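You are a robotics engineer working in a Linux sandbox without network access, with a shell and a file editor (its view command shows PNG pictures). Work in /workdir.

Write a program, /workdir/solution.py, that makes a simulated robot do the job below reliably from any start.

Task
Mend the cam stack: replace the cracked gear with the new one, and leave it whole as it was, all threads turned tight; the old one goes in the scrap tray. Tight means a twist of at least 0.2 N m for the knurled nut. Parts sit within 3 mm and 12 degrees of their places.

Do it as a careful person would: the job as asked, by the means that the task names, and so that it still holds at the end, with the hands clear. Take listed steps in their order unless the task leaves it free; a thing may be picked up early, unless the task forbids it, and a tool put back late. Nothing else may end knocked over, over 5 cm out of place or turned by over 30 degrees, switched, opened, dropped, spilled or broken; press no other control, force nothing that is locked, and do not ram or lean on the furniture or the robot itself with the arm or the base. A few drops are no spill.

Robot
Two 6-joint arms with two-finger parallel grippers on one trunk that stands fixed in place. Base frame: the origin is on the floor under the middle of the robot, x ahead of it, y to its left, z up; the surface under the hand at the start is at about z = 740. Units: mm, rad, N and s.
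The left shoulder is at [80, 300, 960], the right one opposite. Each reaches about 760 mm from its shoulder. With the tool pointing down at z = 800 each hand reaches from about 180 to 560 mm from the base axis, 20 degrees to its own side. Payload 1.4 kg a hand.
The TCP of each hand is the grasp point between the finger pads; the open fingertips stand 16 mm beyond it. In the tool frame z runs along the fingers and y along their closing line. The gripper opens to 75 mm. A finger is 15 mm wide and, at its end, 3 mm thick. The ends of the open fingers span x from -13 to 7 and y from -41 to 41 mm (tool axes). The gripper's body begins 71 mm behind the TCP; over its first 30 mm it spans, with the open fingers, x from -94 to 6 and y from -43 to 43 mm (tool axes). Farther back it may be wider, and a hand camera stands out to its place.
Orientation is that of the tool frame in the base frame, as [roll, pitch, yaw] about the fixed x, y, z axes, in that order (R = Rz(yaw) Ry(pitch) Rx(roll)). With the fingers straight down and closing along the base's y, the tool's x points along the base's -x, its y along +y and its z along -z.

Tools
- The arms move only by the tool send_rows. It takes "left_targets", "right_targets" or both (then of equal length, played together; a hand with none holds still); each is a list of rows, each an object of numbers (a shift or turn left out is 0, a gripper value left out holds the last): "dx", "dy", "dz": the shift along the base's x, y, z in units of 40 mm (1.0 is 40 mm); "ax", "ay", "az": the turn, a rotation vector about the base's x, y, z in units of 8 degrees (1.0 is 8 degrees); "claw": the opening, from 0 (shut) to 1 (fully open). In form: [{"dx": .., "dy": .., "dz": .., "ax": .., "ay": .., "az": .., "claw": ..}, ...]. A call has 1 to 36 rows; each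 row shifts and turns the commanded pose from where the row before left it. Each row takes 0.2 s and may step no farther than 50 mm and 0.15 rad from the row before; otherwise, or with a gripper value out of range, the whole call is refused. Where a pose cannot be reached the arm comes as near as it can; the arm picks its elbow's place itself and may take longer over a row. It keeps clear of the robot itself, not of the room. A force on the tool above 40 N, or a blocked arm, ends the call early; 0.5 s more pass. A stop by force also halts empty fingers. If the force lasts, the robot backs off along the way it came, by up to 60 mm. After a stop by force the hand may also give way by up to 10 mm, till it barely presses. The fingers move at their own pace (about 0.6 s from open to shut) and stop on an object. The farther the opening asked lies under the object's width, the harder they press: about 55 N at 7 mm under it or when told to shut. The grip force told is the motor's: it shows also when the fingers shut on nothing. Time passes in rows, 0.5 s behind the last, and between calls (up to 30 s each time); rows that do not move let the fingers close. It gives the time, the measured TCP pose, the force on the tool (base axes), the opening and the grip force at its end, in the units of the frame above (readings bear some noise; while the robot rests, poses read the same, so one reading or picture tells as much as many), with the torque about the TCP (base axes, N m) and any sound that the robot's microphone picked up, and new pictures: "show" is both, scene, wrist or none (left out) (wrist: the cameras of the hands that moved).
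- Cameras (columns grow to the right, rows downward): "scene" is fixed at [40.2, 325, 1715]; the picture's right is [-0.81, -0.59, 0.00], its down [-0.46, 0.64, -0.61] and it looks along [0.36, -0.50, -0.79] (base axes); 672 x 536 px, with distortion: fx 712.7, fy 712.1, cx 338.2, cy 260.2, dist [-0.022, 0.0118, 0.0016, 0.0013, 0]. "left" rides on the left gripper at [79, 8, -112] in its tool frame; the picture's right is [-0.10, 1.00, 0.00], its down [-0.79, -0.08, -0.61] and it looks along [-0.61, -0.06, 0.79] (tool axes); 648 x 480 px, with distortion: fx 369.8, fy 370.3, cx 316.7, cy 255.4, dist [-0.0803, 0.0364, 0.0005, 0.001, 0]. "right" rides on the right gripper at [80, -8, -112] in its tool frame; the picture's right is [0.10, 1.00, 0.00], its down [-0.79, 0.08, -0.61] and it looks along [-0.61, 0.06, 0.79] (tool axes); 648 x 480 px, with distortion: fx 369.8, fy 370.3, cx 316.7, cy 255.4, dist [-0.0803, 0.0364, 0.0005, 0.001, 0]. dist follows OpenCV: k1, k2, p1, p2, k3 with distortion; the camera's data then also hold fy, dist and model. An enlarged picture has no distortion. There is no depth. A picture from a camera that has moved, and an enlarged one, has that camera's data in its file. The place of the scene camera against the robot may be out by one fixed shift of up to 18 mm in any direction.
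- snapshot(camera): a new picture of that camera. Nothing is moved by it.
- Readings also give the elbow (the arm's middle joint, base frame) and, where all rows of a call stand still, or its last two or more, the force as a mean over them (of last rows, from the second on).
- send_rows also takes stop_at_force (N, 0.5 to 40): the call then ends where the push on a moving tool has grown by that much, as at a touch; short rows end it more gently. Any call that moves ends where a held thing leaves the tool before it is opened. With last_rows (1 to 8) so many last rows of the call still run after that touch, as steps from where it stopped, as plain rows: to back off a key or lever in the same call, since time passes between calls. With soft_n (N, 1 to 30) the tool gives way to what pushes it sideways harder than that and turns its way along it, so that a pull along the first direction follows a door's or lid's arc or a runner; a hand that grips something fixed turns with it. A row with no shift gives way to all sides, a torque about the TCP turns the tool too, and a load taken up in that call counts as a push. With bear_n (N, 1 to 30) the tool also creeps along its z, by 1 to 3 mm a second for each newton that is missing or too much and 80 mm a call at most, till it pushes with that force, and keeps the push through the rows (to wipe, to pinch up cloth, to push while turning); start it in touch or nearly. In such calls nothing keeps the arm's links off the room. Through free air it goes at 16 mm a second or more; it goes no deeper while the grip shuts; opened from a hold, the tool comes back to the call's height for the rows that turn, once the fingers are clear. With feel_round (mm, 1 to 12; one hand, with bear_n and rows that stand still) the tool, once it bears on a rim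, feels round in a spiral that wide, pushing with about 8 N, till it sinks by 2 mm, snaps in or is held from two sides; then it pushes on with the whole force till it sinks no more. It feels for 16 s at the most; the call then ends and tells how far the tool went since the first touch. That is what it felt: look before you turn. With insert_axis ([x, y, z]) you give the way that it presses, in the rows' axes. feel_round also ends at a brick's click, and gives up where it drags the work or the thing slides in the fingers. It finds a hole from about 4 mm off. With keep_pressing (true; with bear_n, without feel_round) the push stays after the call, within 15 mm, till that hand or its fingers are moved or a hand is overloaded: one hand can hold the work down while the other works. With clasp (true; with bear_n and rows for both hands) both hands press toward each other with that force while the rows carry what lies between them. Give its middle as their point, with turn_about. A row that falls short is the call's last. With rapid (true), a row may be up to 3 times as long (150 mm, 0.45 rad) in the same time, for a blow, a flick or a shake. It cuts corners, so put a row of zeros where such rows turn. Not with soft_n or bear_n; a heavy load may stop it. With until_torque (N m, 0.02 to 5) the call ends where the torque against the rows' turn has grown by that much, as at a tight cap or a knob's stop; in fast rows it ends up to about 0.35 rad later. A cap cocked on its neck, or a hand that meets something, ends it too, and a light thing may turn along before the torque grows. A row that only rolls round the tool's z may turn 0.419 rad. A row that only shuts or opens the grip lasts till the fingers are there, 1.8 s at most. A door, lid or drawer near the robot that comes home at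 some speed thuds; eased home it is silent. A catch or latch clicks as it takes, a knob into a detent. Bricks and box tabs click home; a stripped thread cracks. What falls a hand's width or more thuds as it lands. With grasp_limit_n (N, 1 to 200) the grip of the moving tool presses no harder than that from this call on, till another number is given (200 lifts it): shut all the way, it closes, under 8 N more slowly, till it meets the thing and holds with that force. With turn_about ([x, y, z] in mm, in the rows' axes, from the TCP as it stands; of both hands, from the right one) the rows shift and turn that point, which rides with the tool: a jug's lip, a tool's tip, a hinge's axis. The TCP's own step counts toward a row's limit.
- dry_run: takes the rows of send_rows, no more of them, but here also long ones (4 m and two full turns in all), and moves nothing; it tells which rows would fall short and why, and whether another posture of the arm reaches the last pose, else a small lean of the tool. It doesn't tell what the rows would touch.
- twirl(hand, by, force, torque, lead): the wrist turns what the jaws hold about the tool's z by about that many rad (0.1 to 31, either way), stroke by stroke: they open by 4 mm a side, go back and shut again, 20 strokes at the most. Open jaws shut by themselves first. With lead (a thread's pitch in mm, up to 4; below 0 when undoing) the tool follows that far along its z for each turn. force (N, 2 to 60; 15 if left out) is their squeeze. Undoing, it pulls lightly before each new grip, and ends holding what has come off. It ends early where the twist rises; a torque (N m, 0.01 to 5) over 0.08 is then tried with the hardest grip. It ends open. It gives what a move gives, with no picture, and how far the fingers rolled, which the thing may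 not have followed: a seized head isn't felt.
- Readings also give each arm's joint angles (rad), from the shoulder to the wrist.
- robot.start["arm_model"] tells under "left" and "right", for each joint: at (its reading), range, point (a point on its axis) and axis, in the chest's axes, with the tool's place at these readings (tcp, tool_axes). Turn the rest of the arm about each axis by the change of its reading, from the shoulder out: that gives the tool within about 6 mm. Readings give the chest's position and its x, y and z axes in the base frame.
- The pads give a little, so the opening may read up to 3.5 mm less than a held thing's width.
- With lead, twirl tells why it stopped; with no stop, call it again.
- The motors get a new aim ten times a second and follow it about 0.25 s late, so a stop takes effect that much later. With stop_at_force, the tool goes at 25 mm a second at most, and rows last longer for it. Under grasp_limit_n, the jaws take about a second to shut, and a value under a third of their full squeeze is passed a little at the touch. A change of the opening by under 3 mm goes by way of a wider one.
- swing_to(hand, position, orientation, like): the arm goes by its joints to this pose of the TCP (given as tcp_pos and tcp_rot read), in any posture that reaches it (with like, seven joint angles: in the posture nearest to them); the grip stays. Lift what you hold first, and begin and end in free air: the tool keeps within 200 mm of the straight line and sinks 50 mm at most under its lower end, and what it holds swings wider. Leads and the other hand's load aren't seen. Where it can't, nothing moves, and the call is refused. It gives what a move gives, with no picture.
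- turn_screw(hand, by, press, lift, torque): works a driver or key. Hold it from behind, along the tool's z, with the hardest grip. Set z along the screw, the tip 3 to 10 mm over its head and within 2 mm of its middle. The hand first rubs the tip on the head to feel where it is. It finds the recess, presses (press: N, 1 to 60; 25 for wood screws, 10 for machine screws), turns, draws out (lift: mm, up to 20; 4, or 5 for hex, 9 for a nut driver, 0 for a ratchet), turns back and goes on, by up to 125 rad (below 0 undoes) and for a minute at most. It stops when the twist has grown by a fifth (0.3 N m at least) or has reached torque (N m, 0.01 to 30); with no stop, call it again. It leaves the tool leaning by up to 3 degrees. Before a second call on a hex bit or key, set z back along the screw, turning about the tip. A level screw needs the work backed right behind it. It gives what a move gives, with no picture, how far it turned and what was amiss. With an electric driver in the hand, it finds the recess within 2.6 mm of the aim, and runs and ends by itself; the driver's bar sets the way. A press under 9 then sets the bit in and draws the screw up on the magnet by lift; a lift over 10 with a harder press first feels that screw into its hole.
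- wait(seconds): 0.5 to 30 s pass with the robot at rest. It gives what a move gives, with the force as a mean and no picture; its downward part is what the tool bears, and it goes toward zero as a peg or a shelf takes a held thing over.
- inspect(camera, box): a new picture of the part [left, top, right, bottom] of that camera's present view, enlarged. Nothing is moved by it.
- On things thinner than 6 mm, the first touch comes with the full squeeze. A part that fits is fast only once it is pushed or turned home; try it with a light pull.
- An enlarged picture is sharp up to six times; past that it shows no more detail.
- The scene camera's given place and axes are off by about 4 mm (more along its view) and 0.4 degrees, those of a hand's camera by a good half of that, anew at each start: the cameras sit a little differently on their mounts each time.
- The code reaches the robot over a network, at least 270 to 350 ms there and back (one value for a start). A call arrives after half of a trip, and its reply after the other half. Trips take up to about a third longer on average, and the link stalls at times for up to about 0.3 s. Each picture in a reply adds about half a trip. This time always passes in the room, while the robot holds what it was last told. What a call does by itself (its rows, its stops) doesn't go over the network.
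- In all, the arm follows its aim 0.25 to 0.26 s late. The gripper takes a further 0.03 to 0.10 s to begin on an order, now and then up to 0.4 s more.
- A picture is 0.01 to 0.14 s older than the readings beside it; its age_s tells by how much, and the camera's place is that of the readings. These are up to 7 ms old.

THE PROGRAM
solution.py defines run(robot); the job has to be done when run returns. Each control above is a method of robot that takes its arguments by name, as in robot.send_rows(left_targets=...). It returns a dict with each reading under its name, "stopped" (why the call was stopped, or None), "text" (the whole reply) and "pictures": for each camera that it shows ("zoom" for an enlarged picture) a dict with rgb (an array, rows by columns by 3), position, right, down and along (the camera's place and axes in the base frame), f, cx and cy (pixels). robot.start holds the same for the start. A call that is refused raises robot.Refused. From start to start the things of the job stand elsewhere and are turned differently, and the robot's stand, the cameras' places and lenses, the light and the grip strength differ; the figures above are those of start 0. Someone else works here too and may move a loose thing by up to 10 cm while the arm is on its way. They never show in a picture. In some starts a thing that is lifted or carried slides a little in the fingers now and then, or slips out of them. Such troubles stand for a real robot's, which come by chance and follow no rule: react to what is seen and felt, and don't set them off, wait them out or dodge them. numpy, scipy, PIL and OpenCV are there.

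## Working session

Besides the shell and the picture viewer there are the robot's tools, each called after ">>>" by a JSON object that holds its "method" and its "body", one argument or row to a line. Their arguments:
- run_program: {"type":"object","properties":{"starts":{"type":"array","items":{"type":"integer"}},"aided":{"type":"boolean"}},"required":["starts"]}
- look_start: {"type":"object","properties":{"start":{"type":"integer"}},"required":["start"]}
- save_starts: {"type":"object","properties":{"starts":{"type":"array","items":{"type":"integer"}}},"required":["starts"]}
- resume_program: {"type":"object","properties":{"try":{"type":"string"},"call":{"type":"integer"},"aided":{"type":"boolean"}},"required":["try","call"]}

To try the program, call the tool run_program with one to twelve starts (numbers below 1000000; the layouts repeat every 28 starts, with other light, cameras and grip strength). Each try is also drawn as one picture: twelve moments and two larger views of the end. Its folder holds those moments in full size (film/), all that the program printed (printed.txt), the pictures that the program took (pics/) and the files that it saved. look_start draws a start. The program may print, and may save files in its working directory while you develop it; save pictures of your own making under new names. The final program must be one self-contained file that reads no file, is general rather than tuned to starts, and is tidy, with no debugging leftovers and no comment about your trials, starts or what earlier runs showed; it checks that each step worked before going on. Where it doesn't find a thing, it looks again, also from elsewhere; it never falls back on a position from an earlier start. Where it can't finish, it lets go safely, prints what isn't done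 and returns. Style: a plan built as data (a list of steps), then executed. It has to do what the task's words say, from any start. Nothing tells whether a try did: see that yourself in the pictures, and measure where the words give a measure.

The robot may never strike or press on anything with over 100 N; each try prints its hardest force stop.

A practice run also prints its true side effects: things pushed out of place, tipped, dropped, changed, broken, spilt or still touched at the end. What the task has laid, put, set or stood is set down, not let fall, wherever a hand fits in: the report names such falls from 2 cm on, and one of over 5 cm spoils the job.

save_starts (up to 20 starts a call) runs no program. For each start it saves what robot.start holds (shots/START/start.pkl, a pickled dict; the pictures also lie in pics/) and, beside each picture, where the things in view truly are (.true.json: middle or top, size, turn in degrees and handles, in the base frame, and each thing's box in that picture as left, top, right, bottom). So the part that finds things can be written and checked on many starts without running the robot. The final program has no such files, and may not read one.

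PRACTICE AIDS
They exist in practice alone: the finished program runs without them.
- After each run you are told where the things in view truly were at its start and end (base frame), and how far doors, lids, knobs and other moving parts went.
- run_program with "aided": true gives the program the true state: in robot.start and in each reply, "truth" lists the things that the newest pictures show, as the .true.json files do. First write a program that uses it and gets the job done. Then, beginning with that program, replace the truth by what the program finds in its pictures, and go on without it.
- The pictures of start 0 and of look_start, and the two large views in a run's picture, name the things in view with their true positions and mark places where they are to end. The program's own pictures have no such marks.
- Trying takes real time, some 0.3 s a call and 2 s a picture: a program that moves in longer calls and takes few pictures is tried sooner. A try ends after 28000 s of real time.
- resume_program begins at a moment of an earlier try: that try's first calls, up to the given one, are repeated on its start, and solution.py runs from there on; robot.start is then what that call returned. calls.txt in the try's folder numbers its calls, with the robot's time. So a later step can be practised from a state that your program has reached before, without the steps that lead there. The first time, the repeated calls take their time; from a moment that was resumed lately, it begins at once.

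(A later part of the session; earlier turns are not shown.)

```bash
cd /workdir && awk '/=== 21 /,0' runs/037_start212/out.txt | grep -av "look\|learn" | cut -c1-170 | awk '!/send n2   -> .*gap 24/ || (n++%8==0)' | head -120
```

```text
=== 21 fit the pressure plate  call 453 t 766 wall 1026
  454 t769 send n6   -> tip [-117.7  -93.7  880.6] h -35.3 lean 10.3 lead [-1.   1.   5.6] gap 62.2 F [ 1.  0. -1.] Mz 0.01 
  455 t771 send n2 claw 49  -> tip [-118.3  -94.5  880.4] h -35.4 lean 10.2 lead [-0.4  1.8  5.8] gap 48.6 F [1. 0. 0.] Mz -0.02 
  456 t773 send n6   -> tip [-117.5  -92.8  783.7] h -35.2 lean 10.1 lead [-1.8  1.5  1.6] gap 48.6 F [ 1. -0. -1.] Mz 0.01 
     pressure plate rest spot 0.84 n 172 share 0.64 [-118.9  -93.1  748. ] [-0.1 -0.2  0.7] d [ 0.  -0.1 -0. ] TRUE off [ 0.1 -0.1 -0. ] yaw -9 tilt 0
  458 t776 send n6   -> tip [-119.7  -93.2  742. ] h -34.8 lean 10.0 lead [-1.3  2.2  3.1] gap 48.6 F [-0. -1.  1.] Mz 0.01 
  459 t777 send n2   -> tip [-117.2  -92.   744.7] h -35.1 lean 10.5 lead [-0.5  2.2  5.7] gap 48.6 F [1. 0. 0.] Mz 0.00 
  460 t779 send n2   -> tip [-117.6  -92.5  744.5] h -35.1 lean 10.5 lead [-2.1  0.8  2.5] gap 48.6 F [ 0.  0. -0.] Mz 0.01 
  461 t780 send n2   -> tip [-119.9  -93.4  743.5] h -35.0 lean 10.1 lead [-1.2  0.9  2.7] gap 48.6 F [-0. -0.  0.] Mz -0.01 
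  462 t782 send n3 claw 0 {'grasp_limit_n': 35} -> tip [-119.8  -93.9  741.7] h -35.1 lean 10.1 lead [-0.6  1.5  3.8] gap 32.4 F [ 1. -1.  0.] Mz -0.01 
     pressure plate rest spot 0.80 n 196 share 0.83 [-119.7  -93.5  747.9] [-0.1 -0.2  0.7] d [-0.8 -0.4 -0. ] TRUE off [-0.7  0.5 -0.1] yaw -9 tilt 0
     DEPTH 6.0 pressure plate mat True
  464 t786 send n11   -> tip [  0.7  -5.3 880.8] h -36.3 lean 9.7 lead [0.5 3.6 3.1] gap 32.4 F [-3. -1. -0.] Mz 0.01 
  465 t787 send n2   -> tip [  1.3   0.3 883.3] h -36.3 lean 10.3 lead [-0.4  2.7  3.8] gap 32.4 F [-5. -4. -2.] Mz 0.02 
     pressure plate held spot 0.60 n 221 share 0.89 [  1.1   0.8 889.6] [-0.4 -0.  -1.1] d [ 0.1  0.1 -0.1] TRUE off [ 0.1 -0.2 -0.4] yaw -10 tilt 0
     orange cam thr spot 0.76 n 246 share 0.86 [  0.1   0.5 849.9] [0.1 0.  0.1] d [ 0.1  0.5 -0.1] TRUE off [ 0.1  0.5 -0.1] yaw 0 tilt 0
  467 t789 send n2   -> tip [  0.5   0.4 881.1] h -34.8 lean 9.9 lead [-0.4  2.2  5.3] gap 32.4 F [2. 0. 1.] Mz -0.02 
  468 t790 send n2   -> tip [  0.1  -0.1 876.7] h -35.1 lean 9.9 lead [0.  2.1 7.5] gap 32.4 F [-2. -1. -1.] Mz 0.00 
  469 t792 send n2   -> tip [ -0.   -0.3 878.5] h -35.2 lean 10.1 lead [0.5 2.  8.2] gap 32.4 F [1. 2. 0.] Mz -0.05 
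  470 t793 send n2   -> tip [  0.4  -0.3 879.5] h -35.2 lean 10.1 lead [0.3 1.7 4. ] gap 32.4 F [-1. -1. -1.] Mz 0.01 
     pressure plate held spot 0.60 n 208 share 0.84 [ -0.    0.2 885.3] [0.1 0.  0. ] d [ 0. -0. -0.] TRUE off [-0.  -0.8  0.3] yaw -10 tilt 0
     orange cam thr spot 0.71 n 252 share 0.89 [  0.1   0.3 850. ] [0.1 0.  0. ] d [ 0.1  0.3 -0. ] TRUE off [ 0.1  0.3 -0. ] yaw 0 tilt 0
  472 t795 send n4   -> tip [  0.7  -1.  868.2] h -35.5 lean 10.4 lead [-0.1  2.2  4.2] gap 32.4 F [5. 2. 1.] Mz -0.01 
  473 t797 send n4   -> tip [  1.4   0.7 857.5] h -35.1 lean 10.3 lead [-1.2  1.5  0.4] gap 32.4 F [1. 0. 0.] Mz 0.03 
  474 t798 send n2   -> tip [  0.3  -0.2 855.2] h -35.2 lean 10.2 lead [-0.8  1.2 -0.7] gap 32.4 F [-0. -0.  1.] Mz 0.03 
  475 t799 send n2   -> tip [  0.1  -0.2 851.8] h -35.2 lean 10.2 lead [-0.5  1.2 -1.3] gap 32.4 F [1. 1. 3.] Mz 0.04 
  476 t801 send n2 claw 49  -> tip [ -0.   -0.4 849.3] h -35.3 lean 10.1 lead [-0.3  1.   1.1] gap 48.8 F [-1. -1.  1.] Mz 0.02 
  477 t802 send n4   -> tip [  0.8   0.  862.6] h -35.2 lean 10.1 lead [0.1 1.5 8.5] gap 48.8 F [4. 2. 1.] Mz 0.01 
     pressure plate climb spot 0.80 n 213 share 0.82 [ -0.   -0.  857.7] [0.3 0.7 0.6] d [-0.  -0.  -0.3] TRUE off [-0.1 -0.  -0.3] yaw -9 tilt 0
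=== 22 put the nut on  call 478 t 802 wall 1067
  479 t805 send n6   -> tip [ -65.7 -110.3  879.6] h -35.6 lean 10.3 lead [-2.1  1.   6.4] gap 48.8 F [2. 2. 0.] Mz -0.04 
  480 t807 send n2 claw 41  -> tip [ -66.2 -110.1  879.6] h -35.5 lean 10.1 lead [-1.7  0.8  6.3] gap 40.5 F [ 1.  1. -0.] Mz -0.02 
  481 t809 send n5   -> tip [ -67.6 -109.8  786.5] h -35.1 lean 9.7 lead [-2.4  1.8  1.3] gap 40.5 F [-0.  0.  0.] Mz -0.05 
     knurled nut rest spot 0.84 n 340 share 0.86 [ -68.1 -109.5  755. ] [  0.2  -0.1 118.1] d [-0.2 -0.2  0. ] TRUE off [-0.1  0.5  0.5] yaw -144 tilt 0
  483 t812 send n7   -> tip [ -68.5 -110.4  745.5] h -34.9 lean 10.1 lead [-1.7  1.8  1.7] gap 40.5 F [1. 0. 0.] Mz 0.00 
  484 t814 send n3 claw 0 {'grasp_limit_n': 35} -> tip [ -67.  -110.4  744.6] h -35.1 lean 10.2 lead [-1.5  1.6  3.1] gap 24.6 F [1. 1. 0.] Mz 0.03 
     knurled nut rest spot 0.62 n 248 share 0.86 [ -68.5 -109.3  755. ] [  0.2  -0.1 117.6] d [-0.4  0.3 -0. ] TRUE off [-0.5  0.7  0.5] yaw -144 tilt 0
     DEPTH 10.1 knurled nut mat True
  486 t818 send n10   -> tip [  1.5  -4.6 882.5] h -35.5 lean 10.1 lead [1.1 1.7 4.2] gap 24.6 F [-3. -1. -1.] Mz 0.01 
  487 t819 send n2   -> tip [  2.7  -1.7 886.4] h -35.1 lean 10.6 lead [0.2 1.8 4.7] gap 24.6 F [-7. -4. -2.] Mz 0.02 
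     knurled nut held spot 0.77 n 271 share 0.89 [  1.1  -0.1 897. ] [ -0.2  -0.7 118. ] d [ 0.   0.  -0.1] TRUE off [-1.   0.  -0.5] yaw -144 tilt 0
     pressure plate thr spot 0.87 n 166 share 0.81 [  0.3  -0.  858.1] [0.1 0.2 0.8] d [ 0.3 -0.   0.1] TRUE off [ 0.3 -0.   0.1] yaw -9 tilt 0
     knurled nut held spot 0.79 n 278 share 0.90 [  0.3   0.  893.3] [ -0.1  -0.  117.9] d [ 0. -0. -0.] TRUE off [-0.7  0.  -0.2] yaw -144 tilt 1
     pressure plate thr spot 0.86 n 151 share 0.78 [  0.1  -0.  858.1] [0.1 0.1 0. ] d [ 0.1 -0.   0.1] TRUE off [0.1 0.  0.1] yaw -10 tilt 0
  494 t827 send n4   -> tip [  0.9  -1.3 871. ] h -34.9 lean 11.1 lead [1.6 1.5 6.3] gap 24.6 F [2. 1. 0.] Mz -0.01 
  496 t830 send n2 claw 41  -> tip [  1.5  -1.5 869.3] h -34.9 lean 11.1 lead [1.6 1.2 1.5] gap 40.3 F [ 0. -1. -0.] Mz -0.06 
  497 t832 send n3   -> tip [  2.8  -1.  881.6] h -34.9 lean 11.1 lead [0.3 1.2 4.6] gap 40.3 F [-3. -2.  1.] Mz 0.01 
     knurled nut climb spot 0.74 n 329 share 0.83 [ -0.   -0.  879.1] [ 0.3  0.4 -8.1] d [-0.  -0.  -0.9] TRUE off [-0.1  0.  -0.4] yaw 90 tilt 0
=== 23 tighten the nut  call 498 t 832 wall 1103
  499 t836 send n13 claw 41 {'rapid': True} -> tip [  0.3  -3.5 866.5] h 139.3 lean 8.1 lead [-0.1  3.   6.7] gap 40.3 F [-2. -2.  0.] Mz 0.01 
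     knurled nut climb spot 0.71 n 356 share 0.87 [  0.1   0.1 878.5] [-0.4 -0.9 -7.8] d [ 0.1  0.1 -0.6] TRUE off [ 0.2  0.  -0.9] yaw 90 tilt 0
  501 t838 send n2   -> tip [ -0.5   0.6 867.9] h 139.9 lean 8.1 lead [-0.4  2.8  8.1] gap 40.3 F [ 0.  1. -1.] Mz 0.05 
  502 t839 send n2   -> tip [  1.    0.8 872.3] h 140.2 lean 7.9 lead [0.3 2.2 6.9] gap 40.3 F [3. 2. 1.] Mz -0.05 
  503 t840 send n3   -> tip [ -1.2   0.  868.3] h 140.0 lean 8.3 lead [-0.1  1.   2.1] gap 40.3 F [2. 0. 2.] Mz 0.04 
  504 t843 send n3 claw 0 {'grasp_limit_n': 12} -> tip [ -0.4   0.2 866.3] h 139.9 lean 8.1 lead [-0.5  1.4  4.5] gap 24.9 F [1. 0. 0.] Mz 0.00 
  505 t846 send n12  {'rapid': True} -> tip [ -0.1  -1.1 864.8] h -74.8 lean 8.3 lead [-0.9  2.3 -1.5] gap 24.9 F [ 2. -0.  4.] Mz 0.04 
     S -42 -80 -90 -90 -90 -90 -90 -90 -91 xyz 0,0,871 0,0,854 0,-1,845 0,0,835
  506 t850 send n13 claw 41 {'rapid': True} -> tip [  1.6  -3.  864.6] h 138.9 lean 8.1 lead [-1.2  2.1  7.1] gap 41.2 F [1. 1. 0.] Mz 0.01 
     knurled nut climb spot 0.73 n 356 share 0.87 [  0.1   0.1 877.8] [-0.5 -1.  -6. ] d [0.1 0.1 0. ] TRUE off [ 0.2 -0.  -0.7] yaw -54 tilt 0
  508 t852 send n2   -> tip [ -1.    1.2 869.7] h 140.1 lean 8.0 lead [-0.2  2.5  6.2] gap 41.2 F [3. 2. 0.] Mz 0.02 
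  509 t853 send n2   -> tip [ -0.6   0.5 868.9] h 140.2 lean 8.1 lead [0.5 1.5 2.4] gap 41.2 F [-4. -4. -0.] Mz 0.01 
  510 t855 send n3 claw 0 {'grasp_limit_n': 12} -> tip [ -0.4   0.2 867.8] h 140.0 lean 8.1 lead [-0.3  1.5  3.2] gap 24.7 F [-4. -2. -0.] Mz -0.02 
  511 t859 send n12  {'rapid': True} -> tip [  0.2  -1.9 866.5] h -74.9 lean 8.1 lead [-1.   2.5 -1.7] gap 24.7 F [2. 0. 2.] Mz 0.03 
     S 103 -80 -90 -90 -90 -90 -90 -90 -91 xyz 0,0,871 0,0,854 0,-1,845 0,0,835
  512 t862 send n13 claw 41 {'rapid': True} -> tip [  2.7  -3.3 864. ] h 138.9 lean 8.0 lead [-2.5  2.9  7. ] gap 40.6 F [-2. -1. -1.] Mz -0.02 
     knurled nut climb spot 0.77 n 360 share 0.88 [  0.1   0.1 877. ] [-0.6 -0.9 -4.7] d [ 0.1  0.1 -0.1] TRUE off [ 0.2 -0.  -1.5] yaw 162 tilt 0
  514 t864 send n2   -> tip [ -1.   -0.2 866.7] h 139.9 lean 8.3 lead [-2.1  3.7  8. ] gap 40.6 F [2. 0. 0.] Mz -0.03 
  515 t867 send n3 claw 0 {'grasp_limit_n': 12} -> tip [ -0.2   0.1 866.3] h 140.0 lean 8.2 lead [-1.4  1.7  3.6] gap 25.1 F [2. 2. 1.] Mz -0.02 
  516 t870 send n12  {'rapid': True} -> tip [  0.   -1.1 864.7] h -74.8 lean 8.3 lead [-1.2  2.6 -1.2] gap 25.1 F [1. 1. 3.] Mz 0.07 
     S -112 -80 -90 -90 -90 -90 -90 -90 -91 xyz 0,0,870 0,0,854 0,-1,845 0,0,835
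  517 t874 send n13 claw 41 {'rapid': True} -> tip [  3.1  -2.7 863.5] h 139.1 lean 7.9 lead [-2.7  1.9  6.7] gap 41.1 F [-1. -0. -1.] Mz -0.04 
     knurled nut climb spot 0.74 n 351 share 0.86 [  0.1   0.1 876.2] [-0.5 -0.8 -3.5] d [ 0.1  0.1 -0.1] TRUE off [ 0.2 -0.  -1.3] yaw 18 tilt 0
  519 t876 send n2   -> tip [ -1.6  -0.5 866.5] h 140.0 lean 8.3 lead [-1.7  3.8  7.2] gap 41.1 F [ 2.  0. -0.] Mz 0.03 
  520 t877 send n2   -> tip [ -0.   -0.1 868.1] h 139.9 lean 7.9 lead [-0.9  3.3  2.5] gap 41.1 F [-2. -0. -1.] Mz 0.01 
  521 t879 send n3 claw 0 {'grasp_limit_n': 12} -> tip [ -0.   -0.4 867. ] h 139.9 lean 8.0 lead [-0.6  2.5  3.3] gap 24.8 F [1. 0. 2.] Mz 0.00 
  522 t882 send n12  {'rapid': True} -> tip [  0.2  -0.6 865.5] h -74.6 lean 7.9 lead [-1.2  2.1 -1.2] gap 24.8 F [1. 0. 2.] Mz 0.01 
     S 34 -80 -90 -90 -90 -90 -90 -90 -91 xyz 0,0,869 0,0,854 0,-1,845 0,0,835
  523 t886 send n13 claw 41 {'rapid': True} -> tip [  2.5  -4.  862.6] h 138.8 lean 8.1 lead [-2.6  4.   6.7] gap 40.7 F [-2. -0. -1.] Mz -0.03 
     knurled nut climb spot 0.74 n 356 share 0.87 [  0.    0.  875.2] [-0.5 -0.8 -1.8] d [ 0.   0.  -0.3] TRUE off [ 0.1 -0.  -1.3] yaw -126 tilt 0
  525 t888 send n2   -> tip [ -0.3   0.5 866.4] h 140.0 lean 8.0 lead [-1.   3.8  6.8] gap 40.7 F [4. 3. 0.] Mz -0.02 
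  526 t891 send n3 claw 0 {'grasp_limit_n': 12} -> tip [ -0.1   0.4 866. ] h 140.0 lean 8.2 lead [-1.   2.3  2.9] gap 24.5 F [1. 0. 1.] Mz 0.01 
  527 t894 send n12  {'rapid': True} -> tip [  0.2  -0.8 864.2] h -74.5 lean 8.2 lead [-1.1  2.  -1. ] gap 24.5 F [1. 0. 2.] Mz 0.07 
     S 180 -80 -90 -90 -90 -90 -90 -90 -91 xyz 0,0,869 0,0,854 0,-1,845 0,0,835
  528 t898 send n13 claw 41 {'rapid': True} -> tip [  2.4  -3.  861.8] h 139.1 lean 8.1 lead [-2.3  2.7  6.5] gap 40.8 F [0. 1. 0.] Mz -0.02 
     knurled nut climb spot 0.76 n 355 share 0.86 [  0.    0.  874.5] [-0.5 -0.8 -0.2] d [0. 0. 0.] TRUE off [ 0.1 -0.  -2. ] yaw 90 tilt 0
  530 t900 send n2   -> tip [ -0.4  -0.6 865.1] h 139.7 lean 8.3 lead [-2.2  4.3  6.9] gap 40.8 F [ 2.  1. -0.] Mz 0.01 
  531 t902 send n3 claw 0 {'grasp_limit_n': 12} -> tip [  0.4  -0.7 864.3] h 139.7 lean 8.3 lead [-2.   2.4  3.3] gap 24.8 F [-2. -1.  0.] Mz 0.01 
  532 t906 send n12  {'rapid': True} -> tip [  0.7  -0.9 863. ] h -74.9 lean 8.0 lead [-1.4  2.1 -1.3] gap 24.8 F [1. 1. 3.] Mz 0.06 
     S -34 -80 -90 -90 -90 -90 -90 -90 -91 xyz 0,0,868 0,0,854 0,-1,845 0,0,835
  533 t910 send n13 claw 41 {'rapid': True} -> tip [  2.6  -3.5 861.1] h 139.0 lean 8.0 lead [-2.6  3.4  6.6] gap 41.0 F [2. 0. 0.] Mz -0.03 
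     knurled nut climb spot 0.76 n 344 share 0.86 [  0.    0.  873.9] [-0.4 -0.7  1.7] d [0.  0.  0.2] TRUE off [ 0.1 -0.  -1.6] yaw -54 tilt 0
  535 t912 send n3   -> tip [ -0.9   0.3 864.3] h 139.9 lean 8.3 lead [-2.2  4.1  7.4] gap 41.0 F [ 1. -0.  0.] Mz -0.01 
  536 t914 send n3 claw 0 {'grasp_limit_n': 12} -> tip [ -0.5  -0.3 861.9] h 139.8 lean 8.3 lead [-1.5  3.   5.1] gap 24.5 F [-1. -1. -0.] Mz 0.02 
  537 t917 send n12  {'rapid': True} -> tip [  0.2  -1.3 860.2] h -75.0 lean 8.1 lead [-1.   2.8 -0.9] gap 24.5 F [-4. -1.  2.] Mz 0.04 
     S 111 -80 -90 -90 -90 -90 -90 -90 -91 xyz 0,0,867 0,0,854 0,-1,845 0,0,835
  538 t921 send n13 claw 41 {'rapid': True} -> tip [  2.1  -3.9 860.2] h 138.9 lean 8.1 lead [-2.2  3.9  7.1] gap 40.9 F [-3. -2.  0.] Mz -0.02 
     knurled nut climb spot 0.73 n 346 share 0.87 [  0.  -0. 873.] [-0.5 -0.8  3. ] d [ 0.  -0.  -0.1] TRUE off [ 0.1 -0.1 -1.5] yaw 162 tilt 0
  540 t923 send n2   -> tip [ -1.2   0.2 864.3] h 139.9 lean 8.3 lead [-1.1  4.6  6.6] gap 40.9 F [5. 2. 0.] Mz 0.01 
  541 t925 send n3 claw 0 {'grasp_limit_n': 12} -> tip [ -0.5  -0.  863.8] h 139.9 lean 8.3 lead [-1.3  2.6  2.9] gap 25.0 F [-1. -1.  1.] Mz 0.01 
  542 t929 send n12  {'rapid': True} -> tip [  0.7  -1.3 862.6] h -74.6 lean 7.9 lead [-1.1  2.6 -1.2] gap 25.0 F [1. 0. 2.] Mz -0.01 
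     S -103 -80 -90 -90 -90 -90 -90 -90 -91 xyz 0,0,866 0,0,854 0,-1,845 0,0,835
  543 t932 send n13 claw 41 {'rapid': True} -> tip [  3.1  -3.1 861. ] h 139.0 lean 8.2 lead [-3.2  3.2  6.4] gap 41.0 F [1. 1. 0.] Mz -0.02 
     knurled nut climb spot 0.78 n 331 share 0.83 [  0.    0.  872.3] [-0.4 -0.7  5.6] d [ 0.  0. -0.] TRUE off [ 0.1 -0.  -1.2] yaw 19 tilt 0
  545 t934 send n2   -> tip [ -0.7   0.5 864.2] h 140.0 lean 8.1 lead [-2.3  3.6  6.6] gap 41.0 F [2. 0. 0.] Mz 0.01 
  546 t936 send n3 claw 0 {'grasp_limit_n': 200} -> tip [ -0.7   0.2 862.7] h 140.0 lean 8.2 lead [-1.3  2.3  3.9] gap 24.1 F [-2. -1.  0.] Mz 0.01 
  549 t940 send n2   -> tip [  0.2   0.5 862.6] h 122.2 lean 8.4 lead [-1.9  3.1  3.8] gap 24.1 F [ 0.  0. -0.] Mz 0.04 
  557 t950 send n2   -> tip [  1.    1.5 862.1] h 74.9 lean 7.7 lead [-0.   2.8  4. ] gap 24.1 F [-1. -2.  1.] Mz 0.03 
  565 t960 send n2   -> tip [  2.6   0.1 861.9] h 26.9 lean 7.6 lead [1.4 2.1 4.2] gap 24.1 F [ 0.  1. -1.] Mz 0.02 
  573 t970 send n2   -> tip [  2.5  -1.7 861.6] h -21.3 lean 7.2 lead [1.8 0.3 4.3] gap 24.1 F [3. 1. 1.] Mz 0.03 
  581 t980 send n2   -> tip [  1.4  -3.3 861.5] h -68.7 lean 7.4 lead [ 0.6 -1.   4.3] gap 24.1 F [-0.  2.  1.] Mz 0.00 
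     E False 41 -80 -90 -90 -90 -90 -90 -90 -91 xyz 0,0,866 0,0,854 0,-1,845 0,0,835
  583 t985 send n13 claw 41 {'rapid': True} -> tip [  3.   -2.7 861.7] h 139.0 lean 8.0 lead [-2.9  2.3  5.7] gap 41.4 F [6. 3. 1.] Mz 0.02 
     knurled nut climb spot 0.80 n 272 share 0.85 [  0.    0.  871.4] [-0.4 -0.6  5.3] d [ 0.   0.  -0.1] TRUE off [ 0.1 -0.  -2.1] yaw -126 tilt 0
  585 t987 send n2   -> tip [ -0.5  -1.  864.2] h 140.1 lean 8.2 lead [-1.9  5.1  6.3] gap 41.4 F [4. 2. 0.] Mz -0.03 
  586 t988 send n3 claw 0 {'grasp_limit_n': 200} -> tip [  0.3  -0.5 864. ] h 140.1 lean 8.2 lead [-1.8  2.   2.5] gap 24.1 F [ 1. -0.  1.] Mz 0.01 
  593 t998 send n2   -> tip [  0.5   0.  863.8] h 98.7 lean 8.2 lead [-0.9  2.2  2.5] gap 24.1 F [ 1. -0.  0.] Mz 0.05 
  601 t1008 send n2   -> tip [  0.9   0.3 863.3] h 50.7 lean 7.7 lead [0.5 3.2 2.7] gap 24.1 F [1. 0. 0.] Mz 0.05 
  609 t1017 send n2   -> tip [  1.7  -0.9 862.9] h 2.8 lean 7.5 lead [1.9 2.3 3. ] gap 24.1 F [ 0. -0.  1.] Mz 0.08 
  617 t1028 send n2   -> tip [  1.3  -1.5 862.8] h -44.0 lean 7.1 lead [ 2.2 -0.1  3. ] gap 24.3 F [1. 1. 1.] Mz 0.11 
     E False -178 -103 -106 -101 -95 -94 -94 -94 -91 xyz 0,0,865 0,0,854 0,-1,845 0,0,835
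```

```bash
cd /workdir; ls; ls src tmp dev; cat mk.sh; wc -l src/*.py solution.py
```

```text
D.npy
__pycache__
dev
e1.py
e2.py
e3.py
e4.py
e5.py
e6.py
e7.py
e8.py
e9.py
ed.py
j1.py
j2.py
j3.py
mk.sh
mont.py
o.png
pics
runs
shots
solution.py
src
src_018
src_022
src_025
src_029
src_031
src_035
st.sh
start0
summ.py
t.py
t10.py
t11.py
t12.py
t13.py
t14.py
t15.py
t16.py
t17.py
t18.py
t19.py
t2.py
t20.py
t21.py
t22.py
t23.py
t24.py
t3.py
t30.py
t31.py
t32.py
t33.py
t34.py
t35.py
t36.py
t37.py
t38.py
t39.py
t4.py
t40.py
t41.py
t42.py
t43.py
t44.py
t45.py
t46.py
t47.py
t5.py
t50.py
t51.py
t52.py
t53.py
t54.py
t6.py
t7.py
t8.py
t9.py
tmp
tmp.png
v1.py
v2.py
v3.py
v4.py
dev:
arm0.py
cal.py
harness.py
kin.py
lib.py
p1.py
p2.py
p3.py
p4.py
p5.py
p6.py
probe_base.py
st.py
state.py
vis.py

src:
a_geo.py
b_parts.py
c_vision.py
d_arm.py
e_job.py

tmp:
a.png
after.txt
before.txt
dep.py
extra_forced.py
final_v1.py
m.png
m2.png
m2.py
m3.png
m3.py
obs.pkl
order.py
order_035.png
order_036.png
p0.txt
p10.txt
p3.txt
p5.txt
q1.py
q2.py
q3.py
q4.py
q5.py
sc0.png
sc12.png
sc18.png
sc24.png
sc6.png
#!/bin/bash
# mk.sh final | mk.sh STOP [run step]
cd /workdir
if [ "$1" = final ]; then cat src/*.py > solution.py; exit; fi
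(cat src/*.py dev/harness.py; echo "STOP=${1:-99}"
if [ -n "$2" ]; then l=$(grep -a "^$3 " runs/$2/state.txt | tail -1); echo "STATE='$(echo $l | cut -d' ' -f3)'"; echo "resume at log index $(echo $l | cut -d' ' -f2)" >&2; else echo "STATE=None"; fi; [ -f dev/extra.py ] && cat dev/extra.py ) > solution.py
python3 -m py_compile solution.py
   124 src/a_geo.py
   111 src/b_parts.py
   340 src/c_vision.py
   175 src/d_arm.py
   752 src/e_job.py
  1502 solution.py
  3004 total
```

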